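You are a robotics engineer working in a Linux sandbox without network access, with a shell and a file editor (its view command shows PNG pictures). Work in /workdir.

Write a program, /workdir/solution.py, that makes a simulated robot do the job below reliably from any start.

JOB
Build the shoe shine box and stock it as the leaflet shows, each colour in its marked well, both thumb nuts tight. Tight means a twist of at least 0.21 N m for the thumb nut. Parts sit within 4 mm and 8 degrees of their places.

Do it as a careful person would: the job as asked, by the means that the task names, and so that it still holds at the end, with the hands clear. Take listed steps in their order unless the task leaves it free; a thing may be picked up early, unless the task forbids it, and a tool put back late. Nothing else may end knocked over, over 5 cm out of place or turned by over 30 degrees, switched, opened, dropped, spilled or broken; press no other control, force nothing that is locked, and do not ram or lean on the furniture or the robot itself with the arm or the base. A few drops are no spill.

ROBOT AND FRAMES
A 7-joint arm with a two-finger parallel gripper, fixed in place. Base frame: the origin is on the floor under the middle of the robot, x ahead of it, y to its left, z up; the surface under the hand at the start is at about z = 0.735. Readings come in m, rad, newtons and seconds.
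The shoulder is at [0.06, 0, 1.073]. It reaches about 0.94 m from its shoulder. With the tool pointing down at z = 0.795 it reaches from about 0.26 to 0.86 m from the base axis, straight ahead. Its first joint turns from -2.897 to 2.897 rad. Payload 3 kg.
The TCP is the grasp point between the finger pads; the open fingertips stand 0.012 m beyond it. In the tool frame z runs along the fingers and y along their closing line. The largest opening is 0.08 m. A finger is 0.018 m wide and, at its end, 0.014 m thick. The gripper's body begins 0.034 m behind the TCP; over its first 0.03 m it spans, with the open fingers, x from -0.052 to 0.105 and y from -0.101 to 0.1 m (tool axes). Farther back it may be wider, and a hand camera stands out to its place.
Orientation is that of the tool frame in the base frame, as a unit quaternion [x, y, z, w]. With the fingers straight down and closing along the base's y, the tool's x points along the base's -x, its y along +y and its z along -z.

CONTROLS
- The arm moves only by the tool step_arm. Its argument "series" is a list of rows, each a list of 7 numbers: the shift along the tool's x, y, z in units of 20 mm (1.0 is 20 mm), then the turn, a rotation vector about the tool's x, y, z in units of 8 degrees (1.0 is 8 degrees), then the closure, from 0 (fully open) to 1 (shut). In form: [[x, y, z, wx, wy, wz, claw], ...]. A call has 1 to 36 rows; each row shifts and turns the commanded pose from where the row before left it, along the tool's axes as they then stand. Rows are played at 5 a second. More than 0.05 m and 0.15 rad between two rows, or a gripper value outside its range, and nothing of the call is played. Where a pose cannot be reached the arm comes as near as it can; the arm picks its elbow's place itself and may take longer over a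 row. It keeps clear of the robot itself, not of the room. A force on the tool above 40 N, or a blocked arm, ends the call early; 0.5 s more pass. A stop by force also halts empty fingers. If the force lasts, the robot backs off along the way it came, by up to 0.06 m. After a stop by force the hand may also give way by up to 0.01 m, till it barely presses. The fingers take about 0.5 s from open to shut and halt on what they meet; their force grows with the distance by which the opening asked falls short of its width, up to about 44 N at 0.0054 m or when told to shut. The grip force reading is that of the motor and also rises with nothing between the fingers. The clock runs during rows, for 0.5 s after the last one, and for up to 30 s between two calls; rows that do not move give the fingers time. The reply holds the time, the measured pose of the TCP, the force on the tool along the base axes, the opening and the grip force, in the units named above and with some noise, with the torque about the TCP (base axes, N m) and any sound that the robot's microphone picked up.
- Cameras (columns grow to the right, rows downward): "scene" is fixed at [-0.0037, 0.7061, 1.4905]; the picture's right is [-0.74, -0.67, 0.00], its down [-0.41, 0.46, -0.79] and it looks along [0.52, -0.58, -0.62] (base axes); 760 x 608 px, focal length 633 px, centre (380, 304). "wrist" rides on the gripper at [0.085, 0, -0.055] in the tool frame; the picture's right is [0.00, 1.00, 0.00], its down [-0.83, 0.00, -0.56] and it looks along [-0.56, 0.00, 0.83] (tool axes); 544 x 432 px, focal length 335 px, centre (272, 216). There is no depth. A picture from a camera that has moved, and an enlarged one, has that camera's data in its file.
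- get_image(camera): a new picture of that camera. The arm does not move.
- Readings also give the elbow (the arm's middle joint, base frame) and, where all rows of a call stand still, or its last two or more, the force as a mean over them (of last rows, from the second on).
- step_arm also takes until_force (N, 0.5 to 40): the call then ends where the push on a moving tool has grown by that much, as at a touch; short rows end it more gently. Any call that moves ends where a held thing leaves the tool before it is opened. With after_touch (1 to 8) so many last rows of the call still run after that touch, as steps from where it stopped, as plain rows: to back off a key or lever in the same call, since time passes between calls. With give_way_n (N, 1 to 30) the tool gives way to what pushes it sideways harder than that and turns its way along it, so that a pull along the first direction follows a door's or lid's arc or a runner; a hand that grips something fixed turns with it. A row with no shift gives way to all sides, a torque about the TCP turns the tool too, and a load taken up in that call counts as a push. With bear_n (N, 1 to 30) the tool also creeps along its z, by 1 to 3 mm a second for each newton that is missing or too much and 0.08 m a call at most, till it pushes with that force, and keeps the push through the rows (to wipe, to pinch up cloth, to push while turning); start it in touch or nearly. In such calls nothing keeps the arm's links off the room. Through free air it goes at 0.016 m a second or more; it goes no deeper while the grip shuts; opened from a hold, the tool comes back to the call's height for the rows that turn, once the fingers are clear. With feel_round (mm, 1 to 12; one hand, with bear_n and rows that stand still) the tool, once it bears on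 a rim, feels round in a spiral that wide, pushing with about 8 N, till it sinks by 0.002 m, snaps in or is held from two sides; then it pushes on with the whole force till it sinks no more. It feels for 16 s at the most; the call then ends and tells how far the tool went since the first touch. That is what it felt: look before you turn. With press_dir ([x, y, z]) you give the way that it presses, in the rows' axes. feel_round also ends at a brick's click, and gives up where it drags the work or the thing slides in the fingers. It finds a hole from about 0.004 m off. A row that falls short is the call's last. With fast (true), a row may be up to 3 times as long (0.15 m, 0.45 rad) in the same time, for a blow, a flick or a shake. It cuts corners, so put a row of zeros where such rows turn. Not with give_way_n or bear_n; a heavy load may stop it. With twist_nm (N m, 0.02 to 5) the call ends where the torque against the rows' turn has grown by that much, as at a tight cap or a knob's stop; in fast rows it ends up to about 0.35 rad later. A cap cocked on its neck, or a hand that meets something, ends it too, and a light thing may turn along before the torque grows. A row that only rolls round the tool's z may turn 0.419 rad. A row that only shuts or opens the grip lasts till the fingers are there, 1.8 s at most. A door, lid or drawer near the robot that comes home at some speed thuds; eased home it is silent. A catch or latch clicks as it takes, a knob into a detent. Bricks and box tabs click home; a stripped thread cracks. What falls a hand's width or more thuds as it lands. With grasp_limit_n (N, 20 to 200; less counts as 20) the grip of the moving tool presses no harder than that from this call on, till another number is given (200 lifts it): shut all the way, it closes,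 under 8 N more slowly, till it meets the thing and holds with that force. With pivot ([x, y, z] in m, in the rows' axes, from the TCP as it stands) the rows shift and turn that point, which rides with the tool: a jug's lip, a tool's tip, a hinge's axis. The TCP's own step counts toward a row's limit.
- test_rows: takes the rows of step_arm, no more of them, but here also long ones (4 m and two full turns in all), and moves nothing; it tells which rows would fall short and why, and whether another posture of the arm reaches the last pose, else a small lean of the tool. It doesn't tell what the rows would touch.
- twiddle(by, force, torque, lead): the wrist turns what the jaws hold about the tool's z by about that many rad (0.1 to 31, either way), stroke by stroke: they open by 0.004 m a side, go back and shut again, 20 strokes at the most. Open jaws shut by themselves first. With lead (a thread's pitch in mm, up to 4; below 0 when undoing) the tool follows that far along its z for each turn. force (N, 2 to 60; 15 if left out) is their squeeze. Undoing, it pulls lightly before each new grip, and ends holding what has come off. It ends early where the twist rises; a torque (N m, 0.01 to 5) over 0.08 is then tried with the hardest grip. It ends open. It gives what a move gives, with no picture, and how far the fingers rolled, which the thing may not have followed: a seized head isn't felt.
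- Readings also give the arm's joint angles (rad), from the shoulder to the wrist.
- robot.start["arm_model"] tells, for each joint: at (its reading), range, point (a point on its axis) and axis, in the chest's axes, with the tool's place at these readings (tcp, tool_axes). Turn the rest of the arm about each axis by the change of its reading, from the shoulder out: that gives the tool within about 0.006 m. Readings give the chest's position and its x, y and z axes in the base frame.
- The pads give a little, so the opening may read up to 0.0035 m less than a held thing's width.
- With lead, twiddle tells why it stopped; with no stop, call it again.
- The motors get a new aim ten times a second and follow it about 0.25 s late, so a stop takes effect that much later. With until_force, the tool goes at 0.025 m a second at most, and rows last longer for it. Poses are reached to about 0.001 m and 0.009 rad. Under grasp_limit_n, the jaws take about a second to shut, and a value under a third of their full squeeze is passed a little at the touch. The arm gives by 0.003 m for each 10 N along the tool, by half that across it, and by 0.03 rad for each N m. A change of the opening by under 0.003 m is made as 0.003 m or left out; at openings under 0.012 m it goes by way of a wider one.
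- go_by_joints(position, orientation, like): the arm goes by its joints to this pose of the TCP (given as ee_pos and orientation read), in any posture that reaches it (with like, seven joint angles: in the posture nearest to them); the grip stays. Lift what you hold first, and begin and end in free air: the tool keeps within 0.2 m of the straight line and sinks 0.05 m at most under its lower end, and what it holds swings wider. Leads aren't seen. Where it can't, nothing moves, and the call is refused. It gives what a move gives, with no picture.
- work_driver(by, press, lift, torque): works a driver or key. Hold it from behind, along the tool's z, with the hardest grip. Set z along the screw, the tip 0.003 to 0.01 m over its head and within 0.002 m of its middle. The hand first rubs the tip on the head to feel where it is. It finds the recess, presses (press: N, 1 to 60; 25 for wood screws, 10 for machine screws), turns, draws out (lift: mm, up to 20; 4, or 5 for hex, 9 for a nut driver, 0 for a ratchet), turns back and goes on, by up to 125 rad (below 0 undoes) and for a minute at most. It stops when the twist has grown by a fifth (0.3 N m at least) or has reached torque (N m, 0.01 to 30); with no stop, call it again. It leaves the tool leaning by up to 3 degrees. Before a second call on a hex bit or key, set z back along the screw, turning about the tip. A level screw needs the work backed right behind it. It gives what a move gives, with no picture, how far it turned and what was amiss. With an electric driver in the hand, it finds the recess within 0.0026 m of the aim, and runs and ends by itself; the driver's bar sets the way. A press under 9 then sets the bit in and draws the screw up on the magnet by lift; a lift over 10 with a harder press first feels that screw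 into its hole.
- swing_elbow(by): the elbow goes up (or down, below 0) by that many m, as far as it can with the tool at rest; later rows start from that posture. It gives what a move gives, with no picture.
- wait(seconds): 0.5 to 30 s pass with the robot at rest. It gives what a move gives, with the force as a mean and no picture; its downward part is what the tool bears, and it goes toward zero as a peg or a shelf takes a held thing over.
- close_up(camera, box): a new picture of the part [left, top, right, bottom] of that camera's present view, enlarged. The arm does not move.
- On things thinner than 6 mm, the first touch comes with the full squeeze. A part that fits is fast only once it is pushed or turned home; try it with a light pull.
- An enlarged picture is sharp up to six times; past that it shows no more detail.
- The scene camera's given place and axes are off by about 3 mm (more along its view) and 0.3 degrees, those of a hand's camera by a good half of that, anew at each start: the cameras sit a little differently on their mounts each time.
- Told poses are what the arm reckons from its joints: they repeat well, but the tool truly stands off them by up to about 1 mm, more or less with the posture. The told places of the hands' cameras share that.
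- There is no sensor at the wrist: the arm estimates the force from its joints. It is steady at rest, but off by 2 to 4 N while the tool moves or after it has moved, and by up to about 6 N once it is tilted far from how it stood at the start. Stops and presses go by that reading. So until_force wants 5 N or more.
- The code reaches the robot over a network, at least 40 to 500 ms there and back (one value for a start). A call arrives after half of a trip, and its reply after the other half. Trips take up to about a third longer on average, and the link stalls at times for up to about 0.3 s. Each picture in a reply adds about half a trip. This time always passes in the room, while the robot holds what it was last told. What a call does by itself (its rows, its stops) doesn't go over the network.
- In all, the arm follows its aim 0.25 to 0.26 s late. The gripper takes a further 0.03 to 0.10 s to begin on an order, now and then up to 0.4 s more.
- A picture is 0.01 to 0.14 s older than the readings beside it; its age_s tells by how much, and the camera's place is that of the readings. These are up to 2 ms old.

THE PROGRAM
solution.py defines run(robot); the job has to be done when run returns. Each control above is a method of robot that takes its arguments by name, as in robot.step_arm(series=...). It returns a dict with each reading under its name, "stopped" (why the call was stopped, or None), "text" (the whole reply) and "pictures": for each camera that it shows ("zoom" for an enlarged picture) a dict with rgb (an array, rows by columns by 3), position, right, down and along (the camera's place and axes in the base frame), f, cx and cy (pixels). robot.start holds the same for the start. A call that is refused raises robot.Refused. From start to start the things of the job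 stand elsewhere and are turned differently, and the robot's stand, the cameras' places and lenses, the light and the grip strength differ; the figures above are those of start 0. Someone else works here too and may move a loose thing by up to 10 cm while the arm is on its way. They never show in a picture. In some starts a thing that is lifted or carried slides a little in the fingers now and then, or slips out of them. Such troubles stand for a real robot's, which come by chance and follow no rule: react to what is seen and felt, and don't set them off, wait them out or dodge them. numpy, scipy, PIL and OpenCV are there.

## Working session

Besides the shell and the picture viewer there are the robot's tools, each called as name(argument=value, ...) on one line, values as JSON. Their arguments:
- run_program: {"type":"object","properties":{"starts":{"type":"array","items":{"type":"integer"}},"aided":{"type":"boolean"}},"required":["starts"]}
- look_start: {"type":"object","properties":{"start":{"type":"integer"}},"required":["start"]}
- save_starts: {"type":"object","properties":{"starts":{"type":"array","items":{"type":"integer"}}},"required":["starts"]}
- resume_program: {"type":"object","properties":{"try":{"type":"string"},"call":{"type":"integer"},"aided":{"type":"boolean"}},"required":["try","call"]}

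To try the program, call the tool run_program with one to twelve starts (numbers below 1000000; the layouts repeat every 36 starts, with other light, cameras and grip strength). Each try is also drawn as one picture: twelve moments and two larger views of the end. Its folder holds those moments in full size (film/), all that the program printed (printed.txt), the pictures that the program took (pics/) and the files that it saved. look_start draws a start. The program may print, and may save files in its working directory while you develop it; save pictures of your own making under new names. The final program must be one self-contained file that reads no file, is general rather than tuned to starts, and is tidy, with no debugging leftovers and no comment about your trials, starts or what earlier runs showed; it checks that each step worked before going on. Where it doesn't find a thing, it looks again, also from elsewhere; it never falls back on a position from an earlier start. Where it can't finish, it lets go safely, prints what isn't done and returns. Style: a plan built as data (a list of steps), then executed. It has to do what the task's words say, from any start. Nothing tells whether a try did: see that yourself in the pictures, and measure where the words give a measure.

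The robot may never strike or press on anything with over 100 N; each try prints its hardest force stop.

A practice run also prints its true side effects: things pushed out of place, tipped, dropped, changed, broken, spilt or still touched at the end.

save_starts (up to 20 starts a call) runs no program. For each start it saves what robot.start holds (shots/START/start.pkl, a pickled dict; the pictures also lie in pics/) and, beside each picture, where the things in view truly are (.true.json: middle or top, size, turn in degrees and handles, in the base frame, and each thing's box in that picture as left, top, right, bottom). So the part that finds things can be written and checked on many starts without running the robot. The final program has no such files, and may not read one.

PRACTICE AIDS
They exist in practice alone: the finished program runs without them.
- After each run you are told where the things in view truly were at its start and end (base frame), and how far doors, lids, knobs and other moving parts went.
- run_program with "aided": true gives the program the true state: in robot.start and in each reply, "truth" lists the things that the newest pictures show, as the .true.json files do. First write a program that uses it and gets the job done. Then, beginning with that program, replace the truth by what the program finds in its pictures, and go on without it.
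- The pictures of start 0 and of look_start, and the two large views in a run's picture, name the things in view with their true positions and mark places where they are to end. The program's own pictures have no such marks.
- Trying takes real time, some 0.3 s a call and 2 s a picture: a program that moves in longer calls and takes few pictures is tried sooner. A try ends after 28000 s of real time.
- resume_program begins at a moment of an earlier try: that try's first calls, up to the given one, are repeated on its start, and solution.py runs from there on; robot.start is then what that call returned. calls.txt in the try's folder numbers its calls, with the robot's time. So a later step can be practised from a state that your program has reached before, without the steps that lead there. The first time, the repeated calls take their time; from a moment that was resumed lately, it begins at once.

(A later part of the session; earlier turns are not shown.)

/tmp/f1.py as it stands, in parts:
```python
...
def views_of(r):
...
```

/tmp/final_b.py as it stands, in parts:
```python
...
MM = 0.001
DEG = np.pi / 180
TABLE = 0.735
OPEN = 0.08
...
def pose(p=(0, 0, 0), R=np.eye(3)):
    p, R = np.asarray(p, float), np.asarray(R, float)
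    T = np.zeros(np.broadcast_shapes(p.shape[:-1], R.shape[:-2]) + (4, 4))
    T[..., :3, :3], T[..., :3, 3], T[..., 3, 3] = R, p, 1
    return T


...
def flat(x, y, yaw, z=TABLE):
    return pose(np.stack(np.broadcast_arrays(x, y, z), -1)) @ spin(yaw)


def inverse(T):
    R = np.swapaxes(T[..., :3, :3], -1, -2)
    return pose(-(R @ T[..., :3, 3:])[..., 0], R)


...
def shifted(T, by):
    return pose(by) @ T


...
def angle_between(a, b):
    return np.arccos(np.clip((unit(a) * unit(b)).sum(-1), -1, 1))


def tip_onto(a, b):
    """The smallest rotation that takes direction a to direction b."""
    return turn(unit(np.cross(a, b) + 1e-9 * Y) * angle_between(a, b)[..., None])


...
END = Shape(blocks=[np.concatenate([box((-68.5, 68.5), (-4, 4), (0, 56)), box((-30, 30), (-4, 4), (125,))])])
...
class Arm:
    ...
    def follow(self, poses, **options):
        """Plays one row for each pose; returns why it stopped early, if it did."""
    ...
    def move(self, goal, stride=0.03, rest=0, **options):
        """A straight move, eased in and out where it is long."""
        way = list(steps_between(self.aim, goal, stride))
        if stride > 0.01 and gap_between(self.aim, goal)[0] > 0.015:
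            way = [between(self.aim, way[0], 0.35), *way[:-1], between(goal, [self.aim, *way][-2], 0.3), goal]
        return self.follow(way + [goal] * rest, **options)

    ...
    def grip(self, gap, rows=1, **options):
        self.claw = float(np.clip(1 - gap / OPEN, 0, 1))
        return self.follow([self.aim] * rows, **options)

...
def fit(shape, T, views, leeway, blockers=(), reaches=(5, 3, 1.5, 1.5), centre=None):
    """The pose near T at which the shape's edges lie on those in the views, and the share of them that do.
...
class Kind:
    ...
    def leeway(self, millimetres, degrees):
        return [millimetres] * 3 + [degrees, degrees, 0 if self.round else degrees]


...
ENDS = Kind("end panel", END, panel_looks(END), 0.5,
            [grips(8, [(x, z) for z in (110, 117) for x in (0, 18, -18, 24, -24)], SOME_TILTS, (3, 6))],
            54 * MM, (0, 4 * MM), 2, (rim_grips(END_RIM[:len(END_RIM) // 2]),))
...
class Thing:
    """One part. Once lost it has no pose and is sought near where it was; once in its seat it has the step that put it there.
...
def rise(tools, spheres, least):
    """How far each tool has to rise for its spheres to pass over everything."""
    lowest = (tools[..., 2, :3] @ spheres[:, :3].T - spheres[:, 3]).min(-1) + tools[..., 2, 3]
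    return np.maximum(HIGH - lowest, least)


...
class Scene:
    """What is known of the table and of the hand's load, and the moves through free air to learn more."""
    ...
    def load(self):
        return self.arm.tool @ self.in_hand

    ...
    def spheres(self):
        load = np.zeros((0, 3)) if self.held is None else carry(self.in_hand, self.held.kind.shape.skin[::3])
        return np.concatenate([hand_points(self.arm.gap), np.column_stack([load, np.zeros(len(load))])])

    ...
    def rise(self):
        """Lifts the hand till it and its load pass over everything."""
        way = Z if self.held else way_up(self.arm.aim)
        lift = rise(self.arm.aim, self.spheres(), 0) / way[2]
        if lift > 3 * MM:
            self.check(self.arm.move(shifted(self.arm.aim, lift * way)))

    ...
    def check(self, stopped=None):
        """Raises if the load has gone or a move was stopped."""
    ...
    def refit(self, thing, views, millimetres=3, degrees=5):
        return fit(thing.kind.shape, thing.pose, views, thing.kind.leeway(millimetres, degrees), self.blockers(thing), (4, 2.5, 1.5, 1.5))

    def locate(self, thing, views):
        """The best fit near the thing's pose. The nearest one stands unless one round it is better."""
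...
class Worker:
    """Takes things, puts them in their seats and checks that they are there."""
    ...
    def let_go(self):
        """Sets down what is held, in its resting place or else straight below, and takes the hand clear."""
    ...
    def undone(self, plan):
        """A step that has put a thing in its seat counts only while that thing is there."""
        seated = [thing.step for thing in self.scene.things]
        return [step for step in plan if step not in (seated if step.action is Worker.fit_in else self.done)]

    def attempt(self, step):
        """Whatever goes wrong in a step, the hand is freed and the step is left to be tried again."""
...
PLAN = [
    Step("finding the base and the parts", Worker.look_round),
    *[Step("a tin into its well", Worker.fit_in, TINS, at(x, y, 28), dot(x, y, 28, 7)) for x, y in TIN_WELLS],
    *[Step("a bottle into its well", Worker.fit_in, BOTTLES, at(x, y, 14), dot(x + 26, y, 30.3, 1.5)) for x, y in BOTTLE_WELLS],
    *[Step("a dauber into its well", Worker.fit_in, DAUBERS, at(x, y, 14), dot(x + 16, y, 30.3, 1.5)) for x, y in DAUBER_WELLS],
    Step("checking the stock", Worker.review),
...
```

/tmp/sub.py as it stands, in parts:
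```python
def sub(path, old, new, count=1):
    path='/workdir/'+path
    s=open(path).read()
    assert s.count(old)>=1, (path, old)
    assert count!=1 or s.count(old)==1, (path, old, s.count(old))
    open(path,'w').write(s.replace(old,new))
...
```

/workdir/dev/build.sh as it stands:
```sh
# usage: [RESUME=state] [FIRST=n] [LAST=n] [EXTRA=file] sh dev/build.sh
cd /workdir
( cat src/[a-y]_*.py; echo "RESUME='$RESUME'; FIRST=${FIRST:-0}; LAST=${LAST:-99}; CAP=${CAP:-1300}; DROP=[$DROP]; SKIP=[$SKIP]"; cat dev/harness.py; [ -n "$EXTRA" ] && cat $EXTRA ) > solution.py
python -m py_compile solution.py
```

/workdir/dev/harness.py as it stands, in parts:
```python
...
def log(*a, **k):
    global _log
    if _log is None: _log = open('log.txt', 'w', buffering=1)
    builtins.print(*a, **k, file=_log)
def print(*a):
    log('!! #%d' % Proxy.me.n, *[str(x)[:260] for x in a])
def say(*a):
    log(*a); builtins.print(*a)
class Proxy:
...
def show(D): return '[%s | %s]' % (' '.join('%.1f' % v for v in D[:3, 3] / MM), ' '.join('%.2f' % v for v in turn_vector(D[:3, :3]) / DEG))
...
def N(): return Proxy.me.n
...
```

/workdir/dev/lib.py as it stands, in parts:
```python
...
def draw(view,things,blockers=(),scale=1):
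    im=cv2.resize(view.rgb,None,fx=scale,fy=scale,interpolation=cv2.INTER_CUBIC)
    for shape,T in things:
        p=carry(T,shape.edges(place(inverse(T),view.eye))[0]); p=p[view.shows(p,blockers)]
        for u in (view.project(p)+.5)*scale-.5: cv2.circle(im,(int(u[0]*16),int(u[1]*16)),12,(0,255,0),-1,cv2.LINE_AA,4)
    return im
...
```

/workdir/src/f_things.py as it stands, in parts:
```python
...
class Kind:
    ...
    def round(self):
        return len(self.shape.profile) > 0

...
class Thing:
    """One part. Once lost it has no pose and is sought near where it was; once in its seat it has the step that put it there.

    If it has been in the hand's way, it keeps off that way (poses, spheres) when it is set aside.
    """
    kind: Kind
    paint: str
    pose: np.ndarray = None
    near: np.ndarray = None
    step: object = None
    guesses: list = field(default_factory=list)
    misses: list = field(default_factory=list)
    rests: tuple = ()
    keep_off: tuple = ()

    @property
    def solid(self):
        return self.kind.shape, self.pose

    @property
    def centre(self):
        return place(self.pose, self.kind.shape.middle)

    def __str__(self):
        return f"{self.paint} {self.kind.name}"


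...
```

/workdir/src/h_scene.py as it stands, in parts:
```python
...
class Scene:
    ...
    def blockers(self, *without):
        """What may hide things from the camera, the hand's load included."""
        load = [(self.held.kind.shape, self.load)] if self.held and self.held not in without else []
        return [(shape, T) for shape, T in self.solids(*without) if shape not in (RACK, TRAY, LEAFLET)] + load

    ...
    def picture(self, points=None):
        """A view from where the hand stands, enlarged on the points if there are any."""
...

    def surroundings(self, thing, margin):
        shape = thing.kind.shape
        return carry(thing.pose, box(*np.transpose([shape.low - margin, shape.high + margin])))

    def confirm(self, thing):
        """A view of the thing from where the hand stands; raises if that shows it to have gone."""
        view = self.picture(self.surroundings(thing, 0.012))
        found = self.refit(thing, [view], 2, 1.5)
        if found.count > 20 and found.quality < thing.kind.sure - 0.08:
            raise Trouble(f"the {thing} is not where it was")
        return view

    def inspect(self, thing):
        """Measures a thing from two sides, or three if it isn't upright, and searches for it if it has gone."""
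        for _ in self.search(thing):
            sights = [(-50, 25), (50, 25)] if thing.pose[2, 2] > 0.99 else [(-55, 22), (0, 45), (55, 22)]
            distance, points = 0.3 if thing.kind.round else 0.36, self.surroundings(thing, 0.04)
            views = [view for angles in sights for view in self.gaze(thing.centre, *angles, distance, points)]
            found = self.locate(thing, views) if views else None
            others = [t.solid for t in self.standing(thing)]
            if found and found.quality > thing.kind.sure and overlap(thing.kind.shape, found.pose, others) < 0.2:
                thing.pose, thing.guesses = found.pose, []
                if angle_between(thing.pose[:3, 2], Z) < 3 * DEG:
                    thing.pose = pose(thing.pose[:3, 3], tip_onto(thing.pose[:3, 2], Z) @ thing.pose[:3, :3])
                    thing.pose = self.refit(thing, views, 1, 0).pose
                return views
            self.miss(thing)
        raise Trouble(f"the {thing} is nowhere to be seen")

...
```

View /tmp/a.jpg

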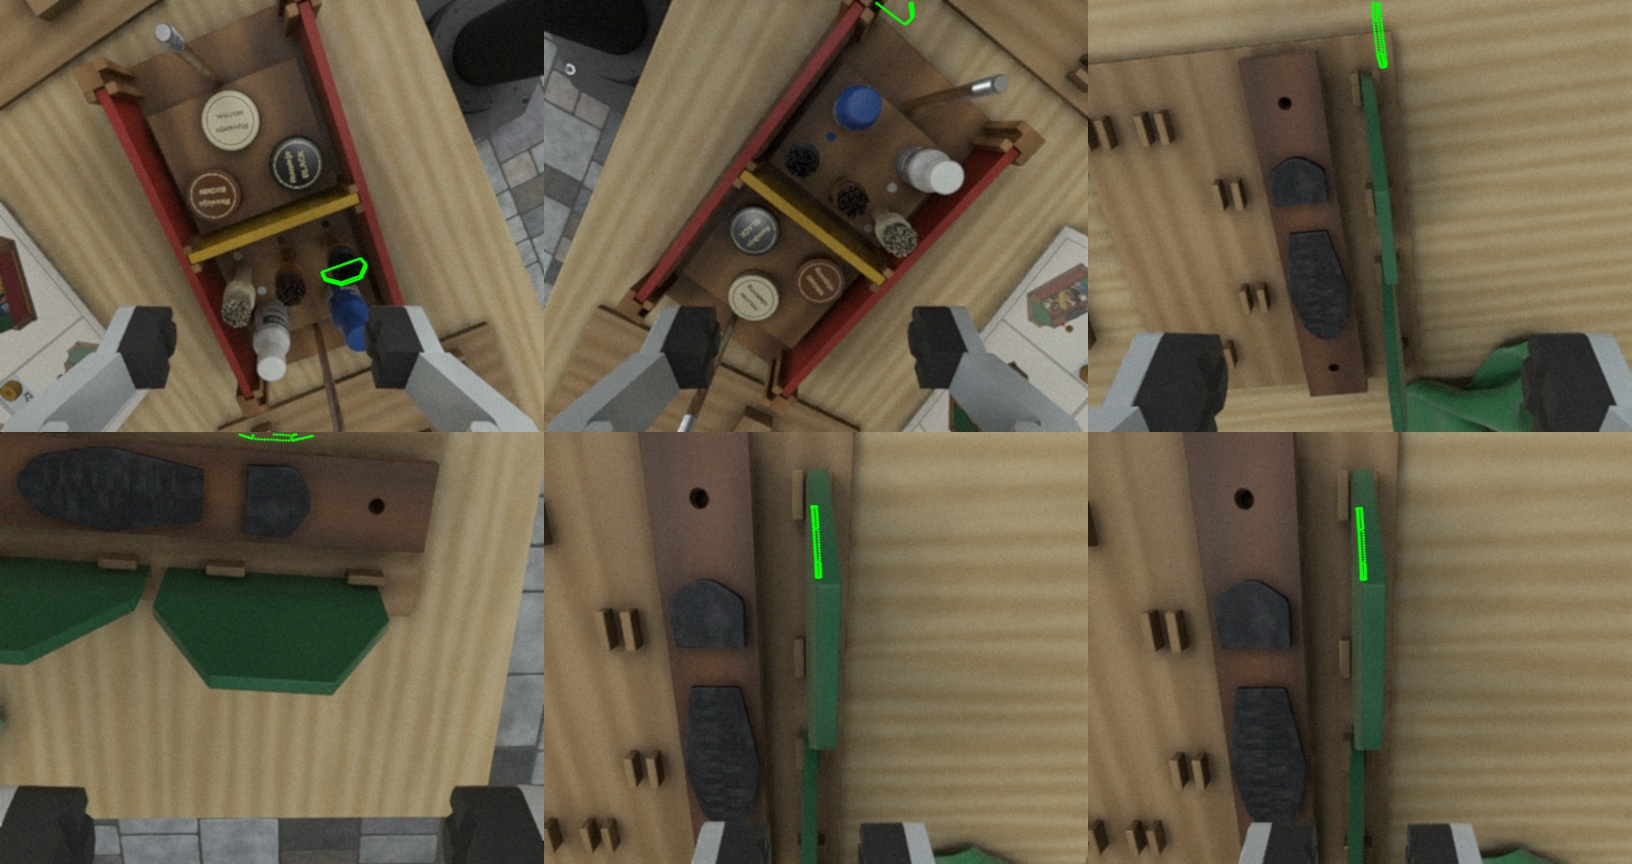

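```bash
cd /workdir && export OMP_NUM_THREADS=1 OPENBLAS_NUM_THREADS=1 && cat > /tmp/h2.py <<'E'
import sys; sys.path.insert(0,'/tmp')
from f1 import *
V=views_of('074_225'); ns=sorted(V); m=pickle.load(open('/tmp/h1.pkl','rb'))
for v in V.values(): v.pose=v.pose@m
T0=flat(0.112,0.674,41*DEG,TABLE+0.008)
other=Thing(ENDS,'green',flat(0.232,0.778,41*DEG,TABLE+0.008))
t=Thing(ENDS,'green',T0.copy())
sc=Scene.__new__(Scene); sc.things=[t,other]; sc.fixtures={}; sc.held=None
ims=[]
for a,b,c in ((539,542,None),(552,555,559),(571,574,578),(591,594,598),(610,614,618),(630,633,637)):
    views=[V[a],V[b]]
    f=sc.locate(t,views); print('locate',a,b,'q%.2f n%d'%f[1:],show(inverse(T0)@f.pose))
    t.pose=f.pose
    if angle_between(t.pose[:3, 2], Z) < 3 * DEG:
        t.pose = pose(t.pose[:3, 3], tip_onto(t.pose[:3, 2], Z) @ t.pose[:3, :3]); g=sc.refit(t, views, 1, 0); t.pose=g.pose
        print('   squared q%.2f'%g.quality,show(inverse(T0)@g.pose))
    if c:
        g=sc.refit(t,[V[c]],2,1.5); print('   confirm q%.2f n%d'%g[1:],show(inverse(T0)@g.pose))
        h=sc.locate(t,views+[V[c]]); print('   all q%.2f n%d'%h[1:],show(inverse(T0)@h.pose), 'alone q%.2f'%fit(END,h.pose,[V[c]],ENDS.leeway(2,1.5),[],(4,2.5,1.5,1.5)).quality)
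        if a==591: ims=[cv2.resize(draw(v,[(END,T)]),(544,432)) for T in (t.pose,h.pose) for v in (*views,V[c])]
cv2.imwrite('/tmp/a.jpg',np.vstack([np.hstack(ims[:3]),np.hstack(ims[3:])])[...,::-1])
E
python /tmp/h2.py
```

```text
locate 539 542 q0.66 n259 [16.6 0.6 1.2 | -2.76 -0.18 -0.21]
   squared q0.27 [18.7 0.6 1.6 | -0.00 0.00 -0.21]
locate 552 555 q0.72 n204 [16.8 1.0 0.5 | -0.36 4.20 179.80]
   squared q0.37 [16.7 3.3 -5.9 | 0.00 0.00 179.85]
   confirm q0.35 n60 [14.9 1.4 -5.5 | -1.58 -1.81 -179.86]
   all q0.67 n341 [16.8 0.5 0.7 | -2.95 -0.17 -0.28] alone q0.58
locate 571 574 q0.71 n203 [16.5 1.0 0.2 | -0.13 4.33 179.79]
   squared q0.36 [16.5 2.5 -4.7 | 0.00 -0.00 179.84]
   confirm q0.34 n60 [15.1 0.9 -0.6 | 1.75 1.92 179.97]
   all q0.65 n303 [16.5 0.5 0.5 | -0.19 4.62 179.65] alone q0.57
locate 591 594 q0.72 n204 [16.7 0.9 0.2 | -2.77 -0.16 -0.13]
   squared q0.36 [16.5 2.4 -4.8 | -0.00 0.00 -0.13]
   confirm q0.36 n62 [16.9 2.2 1.3 | -0.67 -0.31 0.45]
   all q0.66 n303 [16.7 0.5 0.4 | -2.95 -0.16 -0.23] alone q0.55
locate 610 614 q0.71 n204 [16.6 0.8 0.3 | -0.22 4.34 179.74]
   squared q0.37 [16.5 2.5 -4.9 | 0.00 0.00 179.79]
   confirm q0.39 n62 [16.7 1.7 1.3 | 0.39 -1.66 -179.76]
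   all q0.66 n304 [16.6 0.5 0.5 | -0.21 4.63 179.66] alone q0.59
locate 630 633 q0.71 n203 [16.5 1.1 0.5 | -0.15 4.27 179.85]
   squared q0.36 [16.5 2.3 -4.2 | 0.00 -0.00 179.90]
   confirm q0.38 n62 [17.0 1.8 1.2 | 0.53 -1.57 -179.76]
   all q0.65 n302 [16.5 0.7 0.6 | -0.14 4.56 179.74] alone q0.56
```

View /tmp/a.jpg

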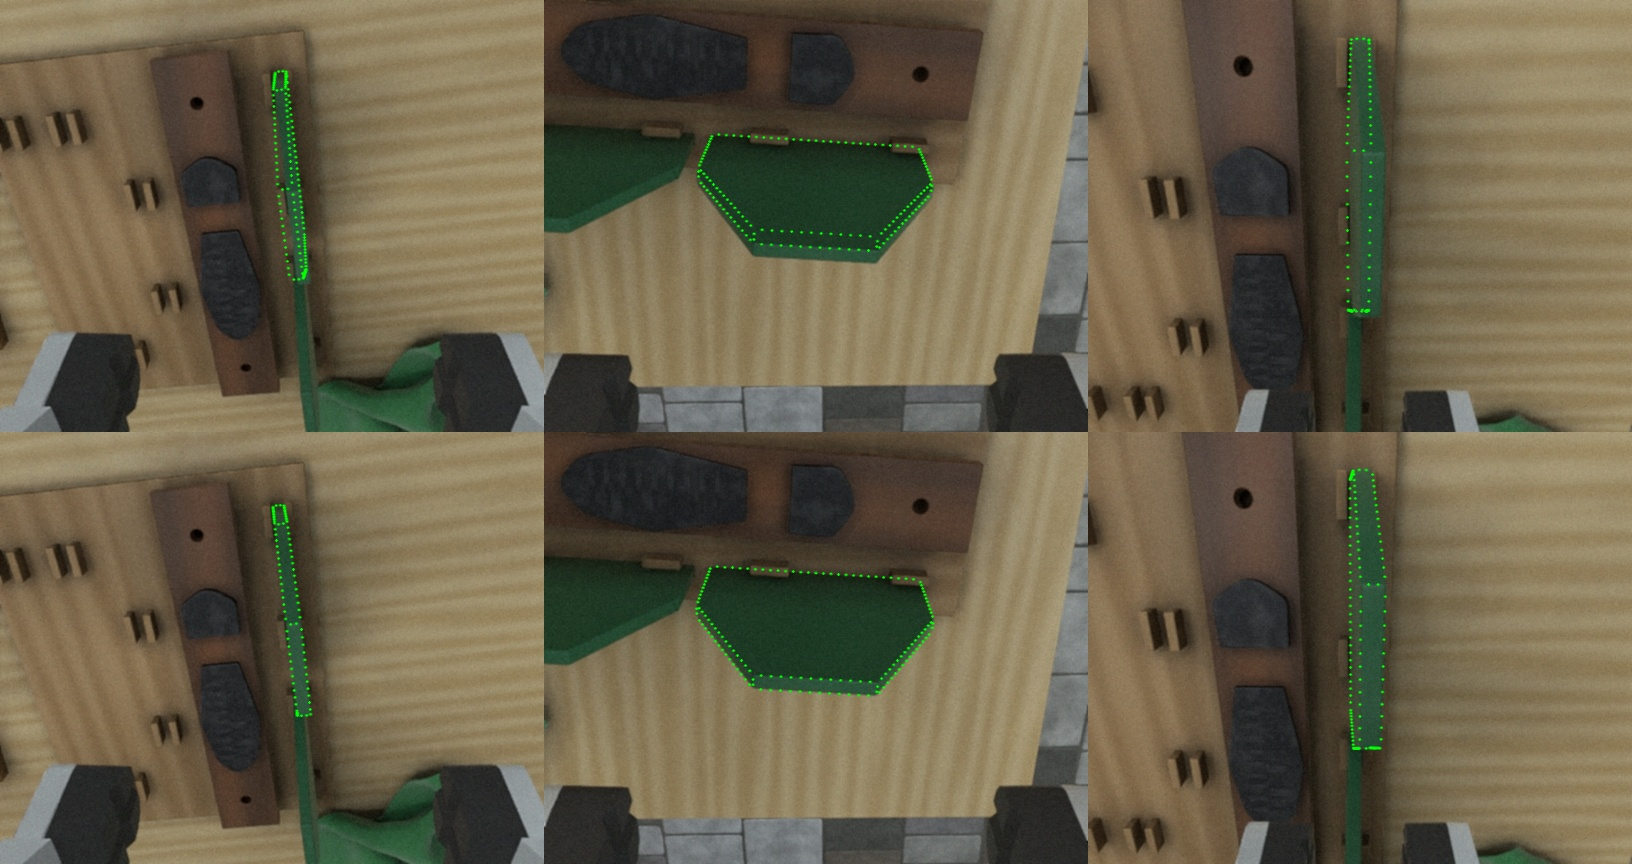

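```bash
cd /workdir && python - <<'E'
import glob,re,collections
for d in sorted(glob.glob('runs/0[4-7]*')):
    L=''
    for f in ('log.txt','printed.txt'):
        try: L+=open(d+'/'+f).read()
        except: pass
    tr=[re.sub(r'\d+','N',l.split(': ',1)[1])[:70] for l in L.split('\n') if re.match(r'(!! #\d+ )?(a |an |the |finding|checking)[^:]*: ',l)]
    c=collections.Counter(t for t in tr if 'left the fingers' not in t and t!='dropped')
    rep={k:v for k,v in c.items() if v>=3}
    if rep: print(d[5:], 'FORCED' in L or 'STAGED' in L, rep)
E
```

```text
042_start114 False {'there is no way to take the white bottle': 7}
042_start128 False {'there is no way to take the white bottle': 7}
043_start108 False {'the red side panel stops N mm over its seat': 3}
043_start141 False {'there is no way to take the yellow thumb nut': 7}
046_start141 False {'the black foot rest is nowhere to be seen': 6}
050_start117 False {'there is no way to take the green end panel': 8}
051_start125 True {'there is no room to set the black foot rest aside': 3}
055_start151 False {'there is no way to take the cream tin': 7}
062_start156 True {'the green end panel is nowhere to be seen': 6}
062_start157 True {'there is no way to take the black dauber': 7}
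062_start158 True {'there is no way to take the yellow divider': 7}
062_start159 True {'there is no way to take the yellow divider': 7}
062_start160 True {'the cream tin is nowhere to be seen': 7}
062_start161 True {'there is no clear way for the arm': 4}
062_start162 True {'there is no way to take the green end panel': 8}
062_start163 True {'there is no way to take the red side panel': 7}
062_start165 True {'there is no way to take the green end panel': 7}
063_start166 False {'the arm was stopped: stopped in row N: the force on the tool changed b': 8}
063_start170 False {'the red side panel stops N mm over its seat': 4}
070_start198 False {'the brown tin is not where it was': 5}
073_start212 False {'there is no way to take the green end panel': 7}
074_start225 False {'the green end panel is not where it was': 7}
```

```bash
cd /workdir && python - <<'E'
import sys; sys.path.insert(0,'/tmp')
from sub import *
sub('src/h_scene.py','''                thing.pose, thing.guesses = found.pose, []
                if angle_between(thing.pose[:3, 2], Z) < 3 * DEG:
                    thing.pose = pose(thing.pose[:3, 3], tip_onto(thing.pose[:3, 2], Z) @ thing.pose[:3, :3])
                    thing.pose = self.refit(thing, views, 1, 0).pose
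                return views
''','''                thing.pose, thing.guesses = self.squared(thing, found, views), []
                return views
''')
sub('src/h_scene.py','''    def surroundings(self, thing, margin):''','''    def squared(self, thing, found, views):
        """A pose that is nearly upright is made exactly so, unless that fits worse."""
        T, kind = found.pose, thing.kind
        if angle_between(T[:3, 2], Z) > 3 * DEG:
            return T
        upright = pose(T[:3, 3], tip_onto(T[:3, 2], Z) @ T[:3, :3])
        again = fit(kind.shape, upright, views, kind.leeway(1, 0), self.blockers(thing), (4, 2.5, 1.5, 1.5))
        return again.pose if again.quality > found.quality - 0.08 else T

    def surroundings(self, thing, margin):''')
sub('src/h_scene.py','''        """A view of the thing from where the hand stands; raises if that shows it to have gone."""
        view = self.picture(self.surroundings(thing, 0.012))
        found = self.refit(thing, [view], 2, 1.5)
        if found.count > 20 and found.quality < thing.kind.sure - 0.08:
            raise''','''        """A view of the thing from where the hand stands; raises if that shows it to have gone.

        Where it has twice been doubted and then been found again from other sides, it is taken to be there.
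        """
        view = self.picture(self.surroundings(thing, 0.012))
        found = self.refit(thing, [view], 2, 1.5)
        doubts = sum(np.linalg.norm(spot - thing.centre) < 5 * MM for spot in thing.doubts)
        if found.count > 20 and found.quality < thing.kind.sure - 0.08 and doubts < 2:
            thing.doubts += (thing.centre,)
            raise''')
sub('src/f_things.py','''    rests: tuple = ()
''','''    doubts: tuple = ()
    rests: tuple = ()
''')
E
python - <<'E'
import glob,re,collections
import numpy as np
D=collections.defaultdict(list)
for f in glob.glob('/workdir/runs/0[67]*/log.txt'):
    L=open(f).read().split('\n')
    for a,b in zip(L,L[1:]):
        m=re.match(r'\s+#(\d+) locate \w+ ([\w ]+) q([\d.]+) .* tilt (\d+)',a); n=re.match(r'\s+#(\d+) refit \w+ ([\w ]+) q([\d.]+) .* tilt 0$',b)
        if m and n and m[1]==n[1] and m[2]==n[2] and int(m[4])<=3 and ' 0.00 0.00 ' in b.replace('-0.00','0.00'): D[m[2]].append((float(m[3])-float(n[3]),int(m[4]),f.split('/')[3],m[1]))
for k,v in D.items():
    d=np.array([x[0] for x in v]); print(k,len(d),np.percentile(d,[50,90,99,100]).round(2),[(round(x[0],2),*x[1:]) for x in v if x[0]>0.08][:8])
E
```

```text
tin 177 [0.   0.01 0.02 0.02] []
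bottle 92 [0.   0.01 0.01 0.02] []
dauber 233 [0.   0.01 0.02 0.03] []
side panel 135 [0.   0.01 0.08 0.13] [(0.09, 2, '070_start198', '512'), (0.13, 3, '069_start180', '412')]
divider 83 [0.   0.01 0.01 0.01] []
end panel 82 [0.01 0.03 0.28 0.3 ] [(0.28, 2, '062_start156', '820'), (0.3, 2, '062_start156', '854')]
foot rest 36 [0.   0.01 0.02 0.02] []
thumb nut 79 [0.   0.01 0.01 0.01] []
```

```bash
cd /workdir && sed -i 's/again.quality > found.quality - 0.08 else T/again.quality > found.quality - 0.05 else T/' src/h_scene.py && python - <<'E'
import glob,re,collections
rows=[];runs=0
for f in sorted(glob.glob('/workdir/runs/0[3-7]*/log.txt')):
    s=open(f).read()
    if 'FORCED' in s or 'STAGED' in s or s.startswith('resumed') or f<'/workdir/runs/032': continue
    runs+=1
    calls={int(l.split()[0]):l.split()[1:] for l in open(f.replace('log','calls')) if l[0].isdigit()}
    last=None
    for l in s.split('\n'):
        m=re.match(r'\s+#(\d+) shut gap',l)
        if m: last=int(m[1])
        m=re.match(r'!! #(\d+) .*: the \w+ (.*) has left the fingers',l)
        if m and last and int(m[1]) in calls:
            n=int(m[1]); seq=''.join({'step_arm':'s','wait':'w','get_image':'p','close_up':'p','go_by_joints':'J'}.get(calls[k][2],'?') for k in range(last+1,n+1))
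            rows.append((m[2],seq[:14]))
print(runs,len(rows)); print(collections.Counter(r[0] for r in rows)); print(collections.Counter(r[1] for r in rows).most_common())
E
cat /tmp/x9.py
```

```text
109 53
Counter({'thumb nut': 12, 'dauber': 10, 'tin': 10, 'side panel': 5, 'divider': 5, 'bottle': 4, 'foot rest': 4, 'end panel': 3})
[('swps', 20), ('s', 11), ('swpsJ', 9), ('p', 4), ('wpsp', 3), ('psps', 2), ('psJps', 1), ('wpsJwpJwppsp', 1), ('swpsJwps', 1), ('wpss', 1)]
_run = run
def run(robot):
    rng = np.random.default_rng(int(robot.start['pictures']['wrist']['rgb'].astype(np.int64).sum()) % 1000003)
    DROP[:] = rng.choice([1, 2, 3, 4, 5, 6, 7, 8, 10, 11, 12, 13, 14, 16, 17, 19], 5, replace=False).tolist()
    _run(robot)
```

```bash
cd /workdir && cat > /tmp/x11.py <<'E'
EARLY = []
_rng = [None]
_rise = Scene.rise
def rise_(s):
    P = Proxy.me
    if s.held and P.step in EARLY:
        EARLY.remove(P.step); arm = s.arm; rng = _rng[0]
        lift = rise(arm.aim, s.spheres(), 0)
        h = rng.uniform(0, 1) * (lift + 0.01)
        if h > 3 * MM: arm.move(shifted(arm.aim, h * Z))
        claw = max(0, 1 - (arm.gap + 0.0045) / OPEN)
        old, arm.claw = arm.claw, claw
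        arm.follow([shifted(arm.aim, k * MM * Z) for k in (2, 8, 18, 30, 42)]); arm.claw = old
        arm.grip(0, rows=3)
        log('!! #%d FORCED EARLY DROP of %s from %.0f mm gap %.1f' % (N(), s.held, (h + 0.03) / MM, arm.gap / MM))
        s.check()
    _rise(s)
Scene.rise = rise_
ATTEMPTS = 6
def _carry_out(self, plan):
    tries = Counter(); plan = list(plan)
    while (left := self.undone(plan)):
        if tries[left[0]] >= ATTEMPTS:
            say('GAVE UP', PLAN.index(left[0]))
            if PLAN.index(left[0]) >= 13: break
            plan.remove(left[0]); self.let_go(); continue
        tries[left[0]] += 1
        self.attempt(left[0])
Worker.carry_out = _carry_out
_run = run
def run(robot):
    _rng[0] = rng = np.random.default_rng(int(robot.start['pictures']['wrist']['rgb'].astype(np.int64).sum()) % 1000003)
    EARLY[:] = rng.choice(POOL, COUNT, replace=False).tolist()
    _run(robot)
E
(echo "POOL=[10,11,12,13,14,16]; COUNT=6"; cat /tmp/x11.py) > /tmp/x11a.py
SKIP=1,2,3,4,5,6,7,8,9 LAST=17 CAP=1300 EXTRA=/tmp/x11a.py sh dev/build.sh
```

```text
(no output)
```

run_program(starts=[108,109,110,111,112,113,114,115])

```text
start 108: the program ran to its end; ended at 890 s after 567 calls; force stops 0; side effects: none; picture: runs/075_start108/film.png
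truly, at the start (base frame, m): shine box base middle [0.553, 0.07, 0.818], turned -81.0 degrees; green end panel middle [0.472, 0.499, 0.805], turned 0.0 degrees; red side panel middle [0.553, 0.342, 0.769], turned 0.0 degrees; green end panel middle [0.63, 0.501, 0.805], turned 0.0 degrees; red side panel middle [0.553, 0.297, 0.769], turned 0.0 degrees; yellow divider middle [0.552, 0.382, 0.769], turned 0.0 degrees; foot rest middle [0.552, 0.442, 0.762], turned 0.0 degrees; black polish tin middle [0.481, -0.368, 0.753], turned 7.0 degrees; black dauber middle [0.359, -0.284, 0.787], turned 125.0 degrees; brown polish tin middle [0.438, -0.172, 0.753], turned -136.0 degrees; brown dauber middle [0.622, -0.374, 0.787], turned -113.0 degrees; cream polish tin middle [0.588, -0.143, 0.753], turned -93.0 degrees; cream dauber middle [0.683, -0.378, 0.779], turned 68.0 degrees; blue bottle middle [0.616, -0.269, 0.789], turned -69.0 degrees; white bottle middle [0.372, -0.155, 0.789], turned -127.0 degrees; thumb nut middle [0.681, -0.296, 0.744], turned 151.0 degrees
truly, at the end (base frame, m): shine box base middle [0.553, 0.07, 0.818], turned -81.0 degrees; green end panel middle [0.528, 0.213, 0.811], turned 9.0 degrees; red side panel middle [0.482, 0.058, 0.775], turned -81.0 degrees; green end panel middle [0.577, -0.073, 0.811], turned -170.0 degrees; red side panel middle [0.624, 0.082, 0.775], turned 99.0 degrees; yellow divider middle [0.553, 0.07, 0.775], turned 10.0 degrees; foot rest middle [0.553, 0.07, 0.883], turned -81.0 degrees; black polish tin middle [0.481, -0.368, 0.753], turned 7.0 degrees; black dauber middle [0.359, -0.284, 0.787], turned 125.0 degrees; brown polish tin middle [0.438, -0.172, 0.753], turned -136.0 degrees; brown dauber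 middle [0.622, -0.374, 0.787], turned -113.0 degrees; cream polish tin middle [0.588, -0.143, 0.753], turned -93.0 degrees; cream dauber middle [0.683, -0.378, 0.779], turned 68.0 degrees; blue bottle middle [0.616, -0.269, 0.789], turned -69.0 degrees; white bottle middle [0.372, -0.155, 0.789], turned -127.0 degrees; thumb nut middle [0.681, -0.296, 0.744], turned 151.0 degrees
left [] calls 567 cpu 104

start 109: the program ran to its end; ended at 920 s after 528 calls; force stops 0; side effects: none; picture: runs/075_start109/film.png
truly, at the start (base frame, m): shine box base middle [0.366, 0.459, 0.818], turned -40.0 degrees; green end panel middle [0.049, 0.746, 0.805], turned 43.0 degrees; red side panel middle [0.215, 0.685, 0.769], turned 43.0 degrees; green end panel middle [0.164, 0.854, 0.805], turned 43.0 degrees; red side panel middle [0.245, 0.652, 0.769], turned 43.0 degrees; yellow divider middle [0.187, 0.714, 0.769], turned 43.0 degrees; foot rest middle [0.146, 0.758, 0.762], turned 43.0 degrees; black polish tin middle [0.579, 0.084, 0.753], turned 29.0 degrees; black dauber middle [0.713, 0.146, 0.779], turned -135.0 degrees; brown polish tin middle [0.529, 0.206, 0.753], turned 140.0 degrees; brown dauber middle [0.537, 0.33, 0.787], turned -168.0 degrees; cream polish tin middle [0.431, 0.183, 0.75], turned 46.0 degrees; cream dauber middle [0.785, 0.171, 0.746], turned -135.0 degrees; blue bottle middle [0.658, 0.197, 0.789], turned 62.0 degrees; white bottle middle [0.727, 0.439, 0.75], turned -47.0 degrees; thumb nut middle [0.571, 0.27, 0.751], turned -68.0 degrees
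truly, at the end (base frame, m): shine box base middle [0.365, 0.458, 0.818], turned -39.0 degrees; green end panel middle [0.477, 0.367, 0.811], turned -129.0 degrees; red side panel middle [0.319, 0.403, 0.775], turned -39.0 degrees; red side panel middle [0.41, 0.514, 0.775], turned 140.0 degrees; yellow divider middle [0.364, 0.458, 0.775], turned 51.0 degrees; foot rest middle [0.365, 0.459, 0.883], turned -39.0 degrees; black polish tin middle [0.579, 0.084, 0.753], turned 29.0 degrees; black dauber middle [0.713, 0.146, 0.779], turned -135.0 degrees; brown polish tin middle [0.529, 0.206, 0.753], turned 140.0 degrees; brown dauber middle [0.537, 0.33, 0.787], turned -168.0 degrees; cream polish tin middle [0.431, 0.183, 0.75], turned 46.0 degrees; cream dauber middle [0.785, 0.171, 0.746], turned -135.0 degrees; blue bottle middle [0.658, 0.197, 0.789], turned 62.0 degrees; white bottle middle [0.727, 0.439, 0.75], turned -47.0 degrees; thumb nut middle [0.571, 0.27, 0.751], turned -68.0 degrees; thumb nut middle [0.601, 0.382, 0.751], turned -15.0 degrees
left [] calls 528 cpu 106

start 110: the program ran to its end; ended at 992 s after 512 calls; force stops 0; side effects: none; picture: runs/075_start110/film.png
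truly, at the start (base frame, m): shine box base middle [0.507, 0.344, 0.818], turned -45.0 degrees; green end panel middle [0.134, 0.621, 0.805], turned 48.0 degrees; red side panel middle [0.304, 0.572, 0.769], turned 48.0 degrees; green end panel middle [0.241, 0.737, 0.805], turned 48.0 degrees; red side panel middle [0.373, 0.511, 0.761], turned -133.0 degrees; yellow divider middle [0.275, 0.6, 0.769], turned 48.0 degrees; foot rest middle [0.231, 0.64, 0.762], turned 48.0 degrees; black polish tin middle [0.851, 0.073, 0.752], turned 33.0 degrees; black dauber middle [0.757, 0.221, 0.787], turned 27.0 degrees; brown polish tin middle [0.801, 0.26, 0.753], turned 179.0 degrees; brown dauber middle [0.631, 0.193, 0.787], turned -145.0 degrees; cream polish tin middle [0.623, 0.042, 0.753], turned 65.0 degrees; cream dauber middle [0.869, 0.132, 0.787], turned 123.0 degrees; blue bottle middle [0.705, 0.109, 0.789], turned -21.0 degrees; white bottle middle [0.727, -0.017, 0.789], turned 83.0 degrees; thumb nut middle [0.772, 0.118, 0.751], turned 67.0 degrees
truly, at the end (base frame, m): shine box base middle [0.506, 0.344, 0.818], turned -45.0 degrees; green end panel middle [0.609, 0.242, 0.811], turned 45.0 degrees; red side panel middle [0.455, 0.294, 0.775], turned -45.0 degrees; green end panel middle [0.403, 0.447, 0.811], turned 45.0 degrees; red side panel middle [0.557, 0.396, 0.775], turned 135.0 degrees; yellow divider middle [0.506, 0.345, 0.775], turned 45.0 degrees; foot rest middle [0.506, 0.345, 0.883], turned -45.0 degrees; black polish tin middle [0.851, 0.073, 0.752], turned 33.0 degrees; black dauber middle [0.757, 0.221, 0.787], turned 27.0 degrees; cream polish tin middle [0.623, 0.042, 0.753], turned 65.0 degrees; cream dauber middle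 [0.869, 0.132, 0.787], turned 123.0 degrees; blue bottle middle [0.705, 0.109, 0.789], turned -21.0 degrees; white bottle middle [0.727, -0.017, 0.789], turned 83.0 degrees; thumb nut middle [0.742, 0.297, 0.751], turned -9.0 degrees; shine box leaflet middle [0.705, 0.594, 0.868], turned -46.0 degrees; polish board middle [0.734, 0.141, 0.747], turned -44.0 degrees
left [] calls 512 cpu 96

start 111: the program ran to its end; ended at 901 s after 502 calls; force stops 0; side effects: none; picture: runs/075_start111/film.png
truly, at the start (base frame, m): shine box base middle [0.509, 0.385, 0.818], turned -42.0 degrees; green end panel middle [0.153, 0.633, 0.805], turned 43.0 degrees; red side panel middle [0.318, 0.57, 0.769], turned 43.0 degrees; green end panel middle [0.27, 0.74, 0.805], turned 43.0 degrees; red side panel middle [0.349, 0.537, 0.769], turned 43.0 degrees; yellow divider middle [0.291, 0.6, 0.769], turned 43.0 degrees; foot rest middle [0.251, 0.644, 0.762], turned 43.0 degrees; black polish tin middle [0.798, 0.052, 0.753], turned 132.0 degrees; black dauber middle [0.732, 0.286, 0.787], turned 88.0 degrees; brown polish tin middle [0.592, 0.063, 0.753], turned 73.0 degrees; brown dauber middle [0.863, 0.087, 0.779], turned 66.0 degrees; cream polish tin middle [0.682, 0.079, 0.753], turned -166.0 degrees; cream dauber middle [0.87, 0.144, 0.787], turned -164.0 degrees; blue bottle middle [0.568, 0.153, 0.789], turned 102.0 degrees; white bottle middle [0.825, 0.194, 0.789], turned -55.0 degrees; thumb nut middle [0.665, 0.232, 0.751], turned -143.0 degrees
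truly, at the end (base frame, m): shine box base middle [0.509, 0.383, 0.818], turned -42.0 degrees; green end panel middle [0.401, 0.479, 0.811], turned 49.0 degrees; red side panel middle [0.461, 0.329, 0.775], turned -42.0 degrees; green end panel middle [0.618, 0.287, 0.811], turned -131.0 degrees; red side panel middle [0.557, 0.437, 0.775], turned 138.0 degrees; yellow divider middle [0.509, 0.384, 0.775], turned 49.0 degrees; foot rest middle [0.51, 0.383, 0.883], turned -41.0 degrees; black polish tin middle [0.798, 0.052, 0.753], turned 132.0 degrees; black dauber middle [0.732, 0.286, 0.787], turned 88.0 degrees; brown polish tin middle [0.592, 0.063, 0.753], turned 73.0 degrees; brown dauber middle [0.863, 0.087, 0.779], turned 66.0 degrees; cream polish tin middle [0.682, 0.079, 0.753], turned -166.0 degrees; cream dauber middle [0.87, 0.144, 0.787], turned -164.0 degrees; blue bottle middle [0.568, 0.153, 0.789], turned 102.0 degrees; white bottle middle [0.825, 0.194, 0.789], turned -55.0 degrees; thumb nut middle [0.665, 0.232, 0.751], turned -143.0 degrees
left [] calls 502 cpu 93

start 112: the program ran to its end; ended at 1007 s after 548 calls; force stops 0; side effects: shine end1 was dropped, not set down; shine rest was dropped, not set down; shine end0 was dropped, not set down; shine side0 was dropped, not set down; picture: runs/075_start112/film.png
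truly, at the start (base frame, m): shine box base middle [0.501, 0.527, 0.818], turned -49.0 degrees; green end panel middle [0.116, 0.736, 0.805], turned 47.0 degrees; red side panel middle [0.285, 0.686, 0.769], turned 47.0 degrees; green end panel middle [0.223, 0.851, 0.805], turned 47.0 degrees; red side panel middle [0.318, 0.655, 0.769], turned 47.0 degrees; yellow divider middle [0.256, 0.713, 0.769], turned 47.0 degrees; foot rest middle [0.212, 0.754, 0.762], turned 47.0 degrees; black polish tin middle [0.628, 0.296, 0.753], turned 94.0 degrees; black dauber middle [0.647, 0.233, 0.787], turned -102.0 degrees; brown polish tin middle [0.539, 0.171, 0.753], turned 97.0 degrees; brown dauber middle [0.71, 0.455, 0.779], turned -168.0 degrees; cream polish tin middle [0.61, 0.131, 0.753], turned -50.0 degrees; cream dauber middle [0.794, 0.286, 0.787], turned -21.0 degrees; blue bottle middle [0.772, 0.35, 0.789], turned -38.0 degrees; white bottle middle [0.533, 0.289, 0.75], turned -140.0 degrees; thumb nut middle [0.897, 0.263, 0.743], turned -6.0 degrees
truly, at the end (base frame, m): shine box base middle [0.501, 0.527, 0.818], turned -49.0 degrees; red side panel middle [0.447, 0.48, 0.775], turned -49.0 degrees; green end panel middle [0.597, 0.419, 0.811], turned 41.0 degrees; red side panel middle [0.555, 0.575, 0.775], turned 131.0 degrees; yellow divider middle [0.502, 0.528, 0.775], turned 41.0 degrees; foot rest middle [0.501, 0.528, 0.883], turned -49.0 degrees; black polish tin middle [0.628, 0.296, 0.753], turned 94.0 degrees; black dauber middle [0.647, 0.233, 0.787], turned -102.0 degrees; brown polish tin middle [0.539, 0.171, 0.753], turned 97.0 degrees; brown dauber middle [0.71, 0.455, 0.779], turned -168.0 degrees; cream polish tin middle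 [0.61, 0.131, 0.753], turned -50.0 degrees; cream dauber middle [0.794, 0.286, 0.787], turned -21.0 degrees; blue bottle middle [0.772, 0.35, 0.789], turned -38.0 degrees; white bottle middle [0.533, 0.289, 0.75], turned -140.0 degrees; thumb nut middle [0.897, 0.263, 0.743], turned -6.0 degrees; thumb nut middle [0.828, 0.215, 0.751], turned 13.0 degrees
left [] calls 548 cpu 113

start 113: the program ran to its end; ended at 1075 s after 530 calls; force stops 0; side effects: none; picture: runs/075_start113/film.png
truly, at the start (base frame, m): shine box base middle [0.391, 0.341, 0.818], turned -53.0 degrees; green end panel middle [0.03, 0.579, 0.805], turned 45.0 degrees; red side panel middle [0.198, 0.523, 0.769], turned 45.0 degrees; green end panel middle [0.142, 0.691, 0.805], turned 45.0 degrees; red side panel middle [0.23, 0.491, 0.769], turned 45.0 degrees; yellow divider middle [0.17, 0.552, 0.769], turned 45.0 degrees; foot rest middle [0.127, 0.594, 0.762], turned 45.0 degrees; black polish tin middle [0.696, 0.007, 0.753], turned 1.0 degrees; black dauber middle [0.636, -0.072, 0.779], turned 81.0 degrees; brown polish tin middle [0.601, 0.045, 0.753], turned 45.0 degrees; brown dauber middle [0.759, 0.199, 0.779], turned 31.0 degrees; cream polish tin middle [0.583, -0.035, 0.753], turned 124.0 degrees; cream dauber middle [0.751, 0.045, 0.779], turned -169.0 degrees; blue bottle middle [0.578, 0.105, 0.789], turned 112.0 degrees; white bottle middle [0.745, 0.112, 0.789], turned -78.0 degrees; thumb nut middle [0.596, 0.228, 0.751], turned -105.0 degrees
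truly, at the end (base frame, m): shine box base middle [0.391, 0.342, 0.818], turned -54.0 degrees; green end panel middle [0.477, 0.224, 0.811], turned 36.0 degrees; red side panel middle [0.449, 0.385, 0.775], turned 126.0 degrees; green end panel middle [0.304, 0.458, 0.811], turned 37.0 degrees; red side panel middle [0.332, 0.299, 0.775], turned -54.0 degrees; yellow divider middle [0.391, 0.342, 0.775], turned 36.0 degrees; foot rest middle [0.391, 0.343, 0.883], turned -54.0 degrees; black polish tin middle [0.696, 0.007, 0.753], turned 1.0 degrees; black dauber middle [0.636, -0.072, 0.779], turned 81.0 degrees; brown polish tin middle [0.601, 0.045, 0.753], turned 45.0 degrees; brown dauber middle [0.759, 0.199, 0.779], turned 31.0 degrees; cream polish tin middle [0.583, -0.035, 0.753], turned 124.0 degrees; cream dauber middle [0.751, 0.045, 0.779], turned -169.0 degrees; blue bottle middle [0.578, 0.105, 0.789], turned 112.0 degrees; white bottle middle [0.745, 0.112, 0.789], turned -78.0 degrees; thumb nut middle [0.596, 0.228, 0.751], turned -105.0 degrees
left [] calls 530 cpu 100

start 114: the program ran to its end; ended at 1166 s after 626 calls; force stops 0; side effects: none; picture: runs/075_start114/film.png
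truly, at the start (base frame, m): shine box base middle [0.422, 0.37, 0.818], turned -43.0 degrees; green end panel middle [0.047, 0.6, 0.805], turned 47.0 degrees; red side panel middle [0.216, 0.549, 0.769], turned 47.0 degrees; green end panel middle [0.155, 0.715, 0.805], turned 47.0 degrees; red side panel middle [0.249, 0.518, 0.769], turned 47.0 degrees; yellow divider middle [0.187, 0.577, 0.769], turned 47.0 degrees; foot rest middle [0.143, 0.618, 0.762], turned 47.0 degrees; black polish tin middle [0.607, 0.038, 0.753], turned 56.0 degrees; black dauber middle [0.683, -0.03, 0.779], turned 173.0 degrees; brown polish tin middle [0.484, 0.14, 0.753], turned -145.0 degrees; brown dauber middle [0.656, 0.314, 0.787], turned 8.0 degrees; cream polish tin middle [0.536, 0.188, 0.753], turned -109.0 degrees; cream dauber middle [0.8, 0.234, 0.779], turned -5.0 degrees; blue bottle middle [0.727, 0.26, 0.789], turned 133.0 degrees; white bottle middle [0.877, 0.217, 0.75], turned 137.0 degrees; thumb nut middle [0.677, 0.119, 0.751], turned -51.0 degrees
truly, at the end (base frame, m): shine box base middle [0.422, 0.369, 0.818], turned -43.0 degrees; green end panel middle [0.316, 0.469, 0.811], turned 47.0 degrees; red side panel middle [0.373, 0.317, 0.775], turned -43.0 degrees; green end panel middle [0.528, 0.27, 0.811], turned -133.0 degrees; red side panel middle [0.471, 0.422, 0.775], turned 137.0 degrees; yellow divider middle [0.422, 0.369, 0.775], turned 47.0 degrees; foot rest middle [0.422, 0.369, 0.883], turned -43.0 degrees; black polish tin middle [0.607, 0.038, 0.753], turned 56.0 degrees; black dauber middle [0.683, -0.03, 0.779], turned 173.0 degrees; brown polish tin middle [0.484, 0.14, 0.753], turned -145.0 degrees; brown dauber middle [0.656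, 0.314, 0.787], turned 8.0 degrees; cream polish tin middle [0.536, 0.188, 0.753], turned -109.0 degrees; cream dauber middle [0.8, 0.234, 0.779], turned -5.0 degrees; blue bottle middle [0.727, 0.26, 0.789], turned 133.0 degrees; white bottle middle [0.877, 0.217, 0.75], turned 137.0 degrees; thumb nut middle [0.677, 0.119, 0.751], turned -51.0 degrees
left [] calls 626 cpu 125

start 115: the program ran to its end; ended at 794 s after 514 calls; force stops 0; side effects: none; picture: runs/075_start115/film.png
truly, at the start (base frame, m): shine box base middle [0.492, 0.359, 0.818], turned -32.0 degrees; green end panel middle [0.13, 0.627, 0.805], turned 41.0 degrees; red side panel middle [0.294, 0.56, 0.769], turned 41.0 degrees; green end panel middle [0.249, 0.731, 0.805], turned 41.0 degrees; red side panel middle [0.324, 0.526, 0.769], turned 41.0 degrees; yellow divider middle [0.268, 0.59, 0.769], turned 41.0 degrees; foot rest middle [0.228, 0.635, 0.762], turned 41.0 degrees; black polish tin middle [0.781, 0.007, 0.752], turned 172.0 degrees; black dauber middle [0.677, 0.196, 0.787], turned 143.0 degrees; brown polish tin middle [0.684, -0.045, 0.753], turned 66.0 degrees; brown dauber middle [0.902, 0.171, 0.787], turned 26.0 degrees; cream polish tin middle [0.619, 0.034, 0.753], turned -176.0 degrees; cream dauber middle [0.572, 0.091, 0.787], turned -120.0 degrees; blue bottle middle [0.718, 0.274, 0.789], turned -179.0 degrees; white bottle middle [0.811, 0.206, 0.789], turned -9.0 degrees; thumb nut middle [0.858, 0.119, 0.751], turned -29.0 degrees
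truly, at the end (base frame, m): shine box base middle [0.491, 0.359, 0.818], turned -32.0 degrees; green end panel middle [0.368, 0.437, 0.811], turned 58.0 degrees; red side panel middle [0.453, 0.298, 0.775], turned -32.0 degrees; green end panel middle [0.614, 0.282, 0.811], turned -122.0 degrees; red side panel middle [0.53, 0.42, 0.775], turned 148.0 degrees; yellow divider middle [0.491, 0.359, 0.775], turned 58.0 degrees; foot rest middle [0.491, 0.359, 0.883], turned -32.0 degrees; black polish tin middle [0.781, 0.007, 0.752], turned 172.0 degrees; black dauber middle [0.677, 0.196, 0.787], turned 143.0 degrees; brown polish tin middle [0.684, -0.045, 0.753], turned 66.0 degrees; brown dauber middle [0.902, 0.171, 0.787], turned 26.0 degrees; cream polish tin middle [0.619, 0.034, 0.753], turned -176.0 degrees; cream dauber middle [0.572, 0.091, 0.787], turned -120.0 degrees; blue bottle middle [0.718, 0.274, 0.789], turned -179.0 degrees; white bottle middle [0.811, 0.206, 0.789], turned -9.0 degrees; thumb nut middle [0.858, 0.119, 0.751], turned -29.0 degrees
left [] calls 514 cpu 95
```

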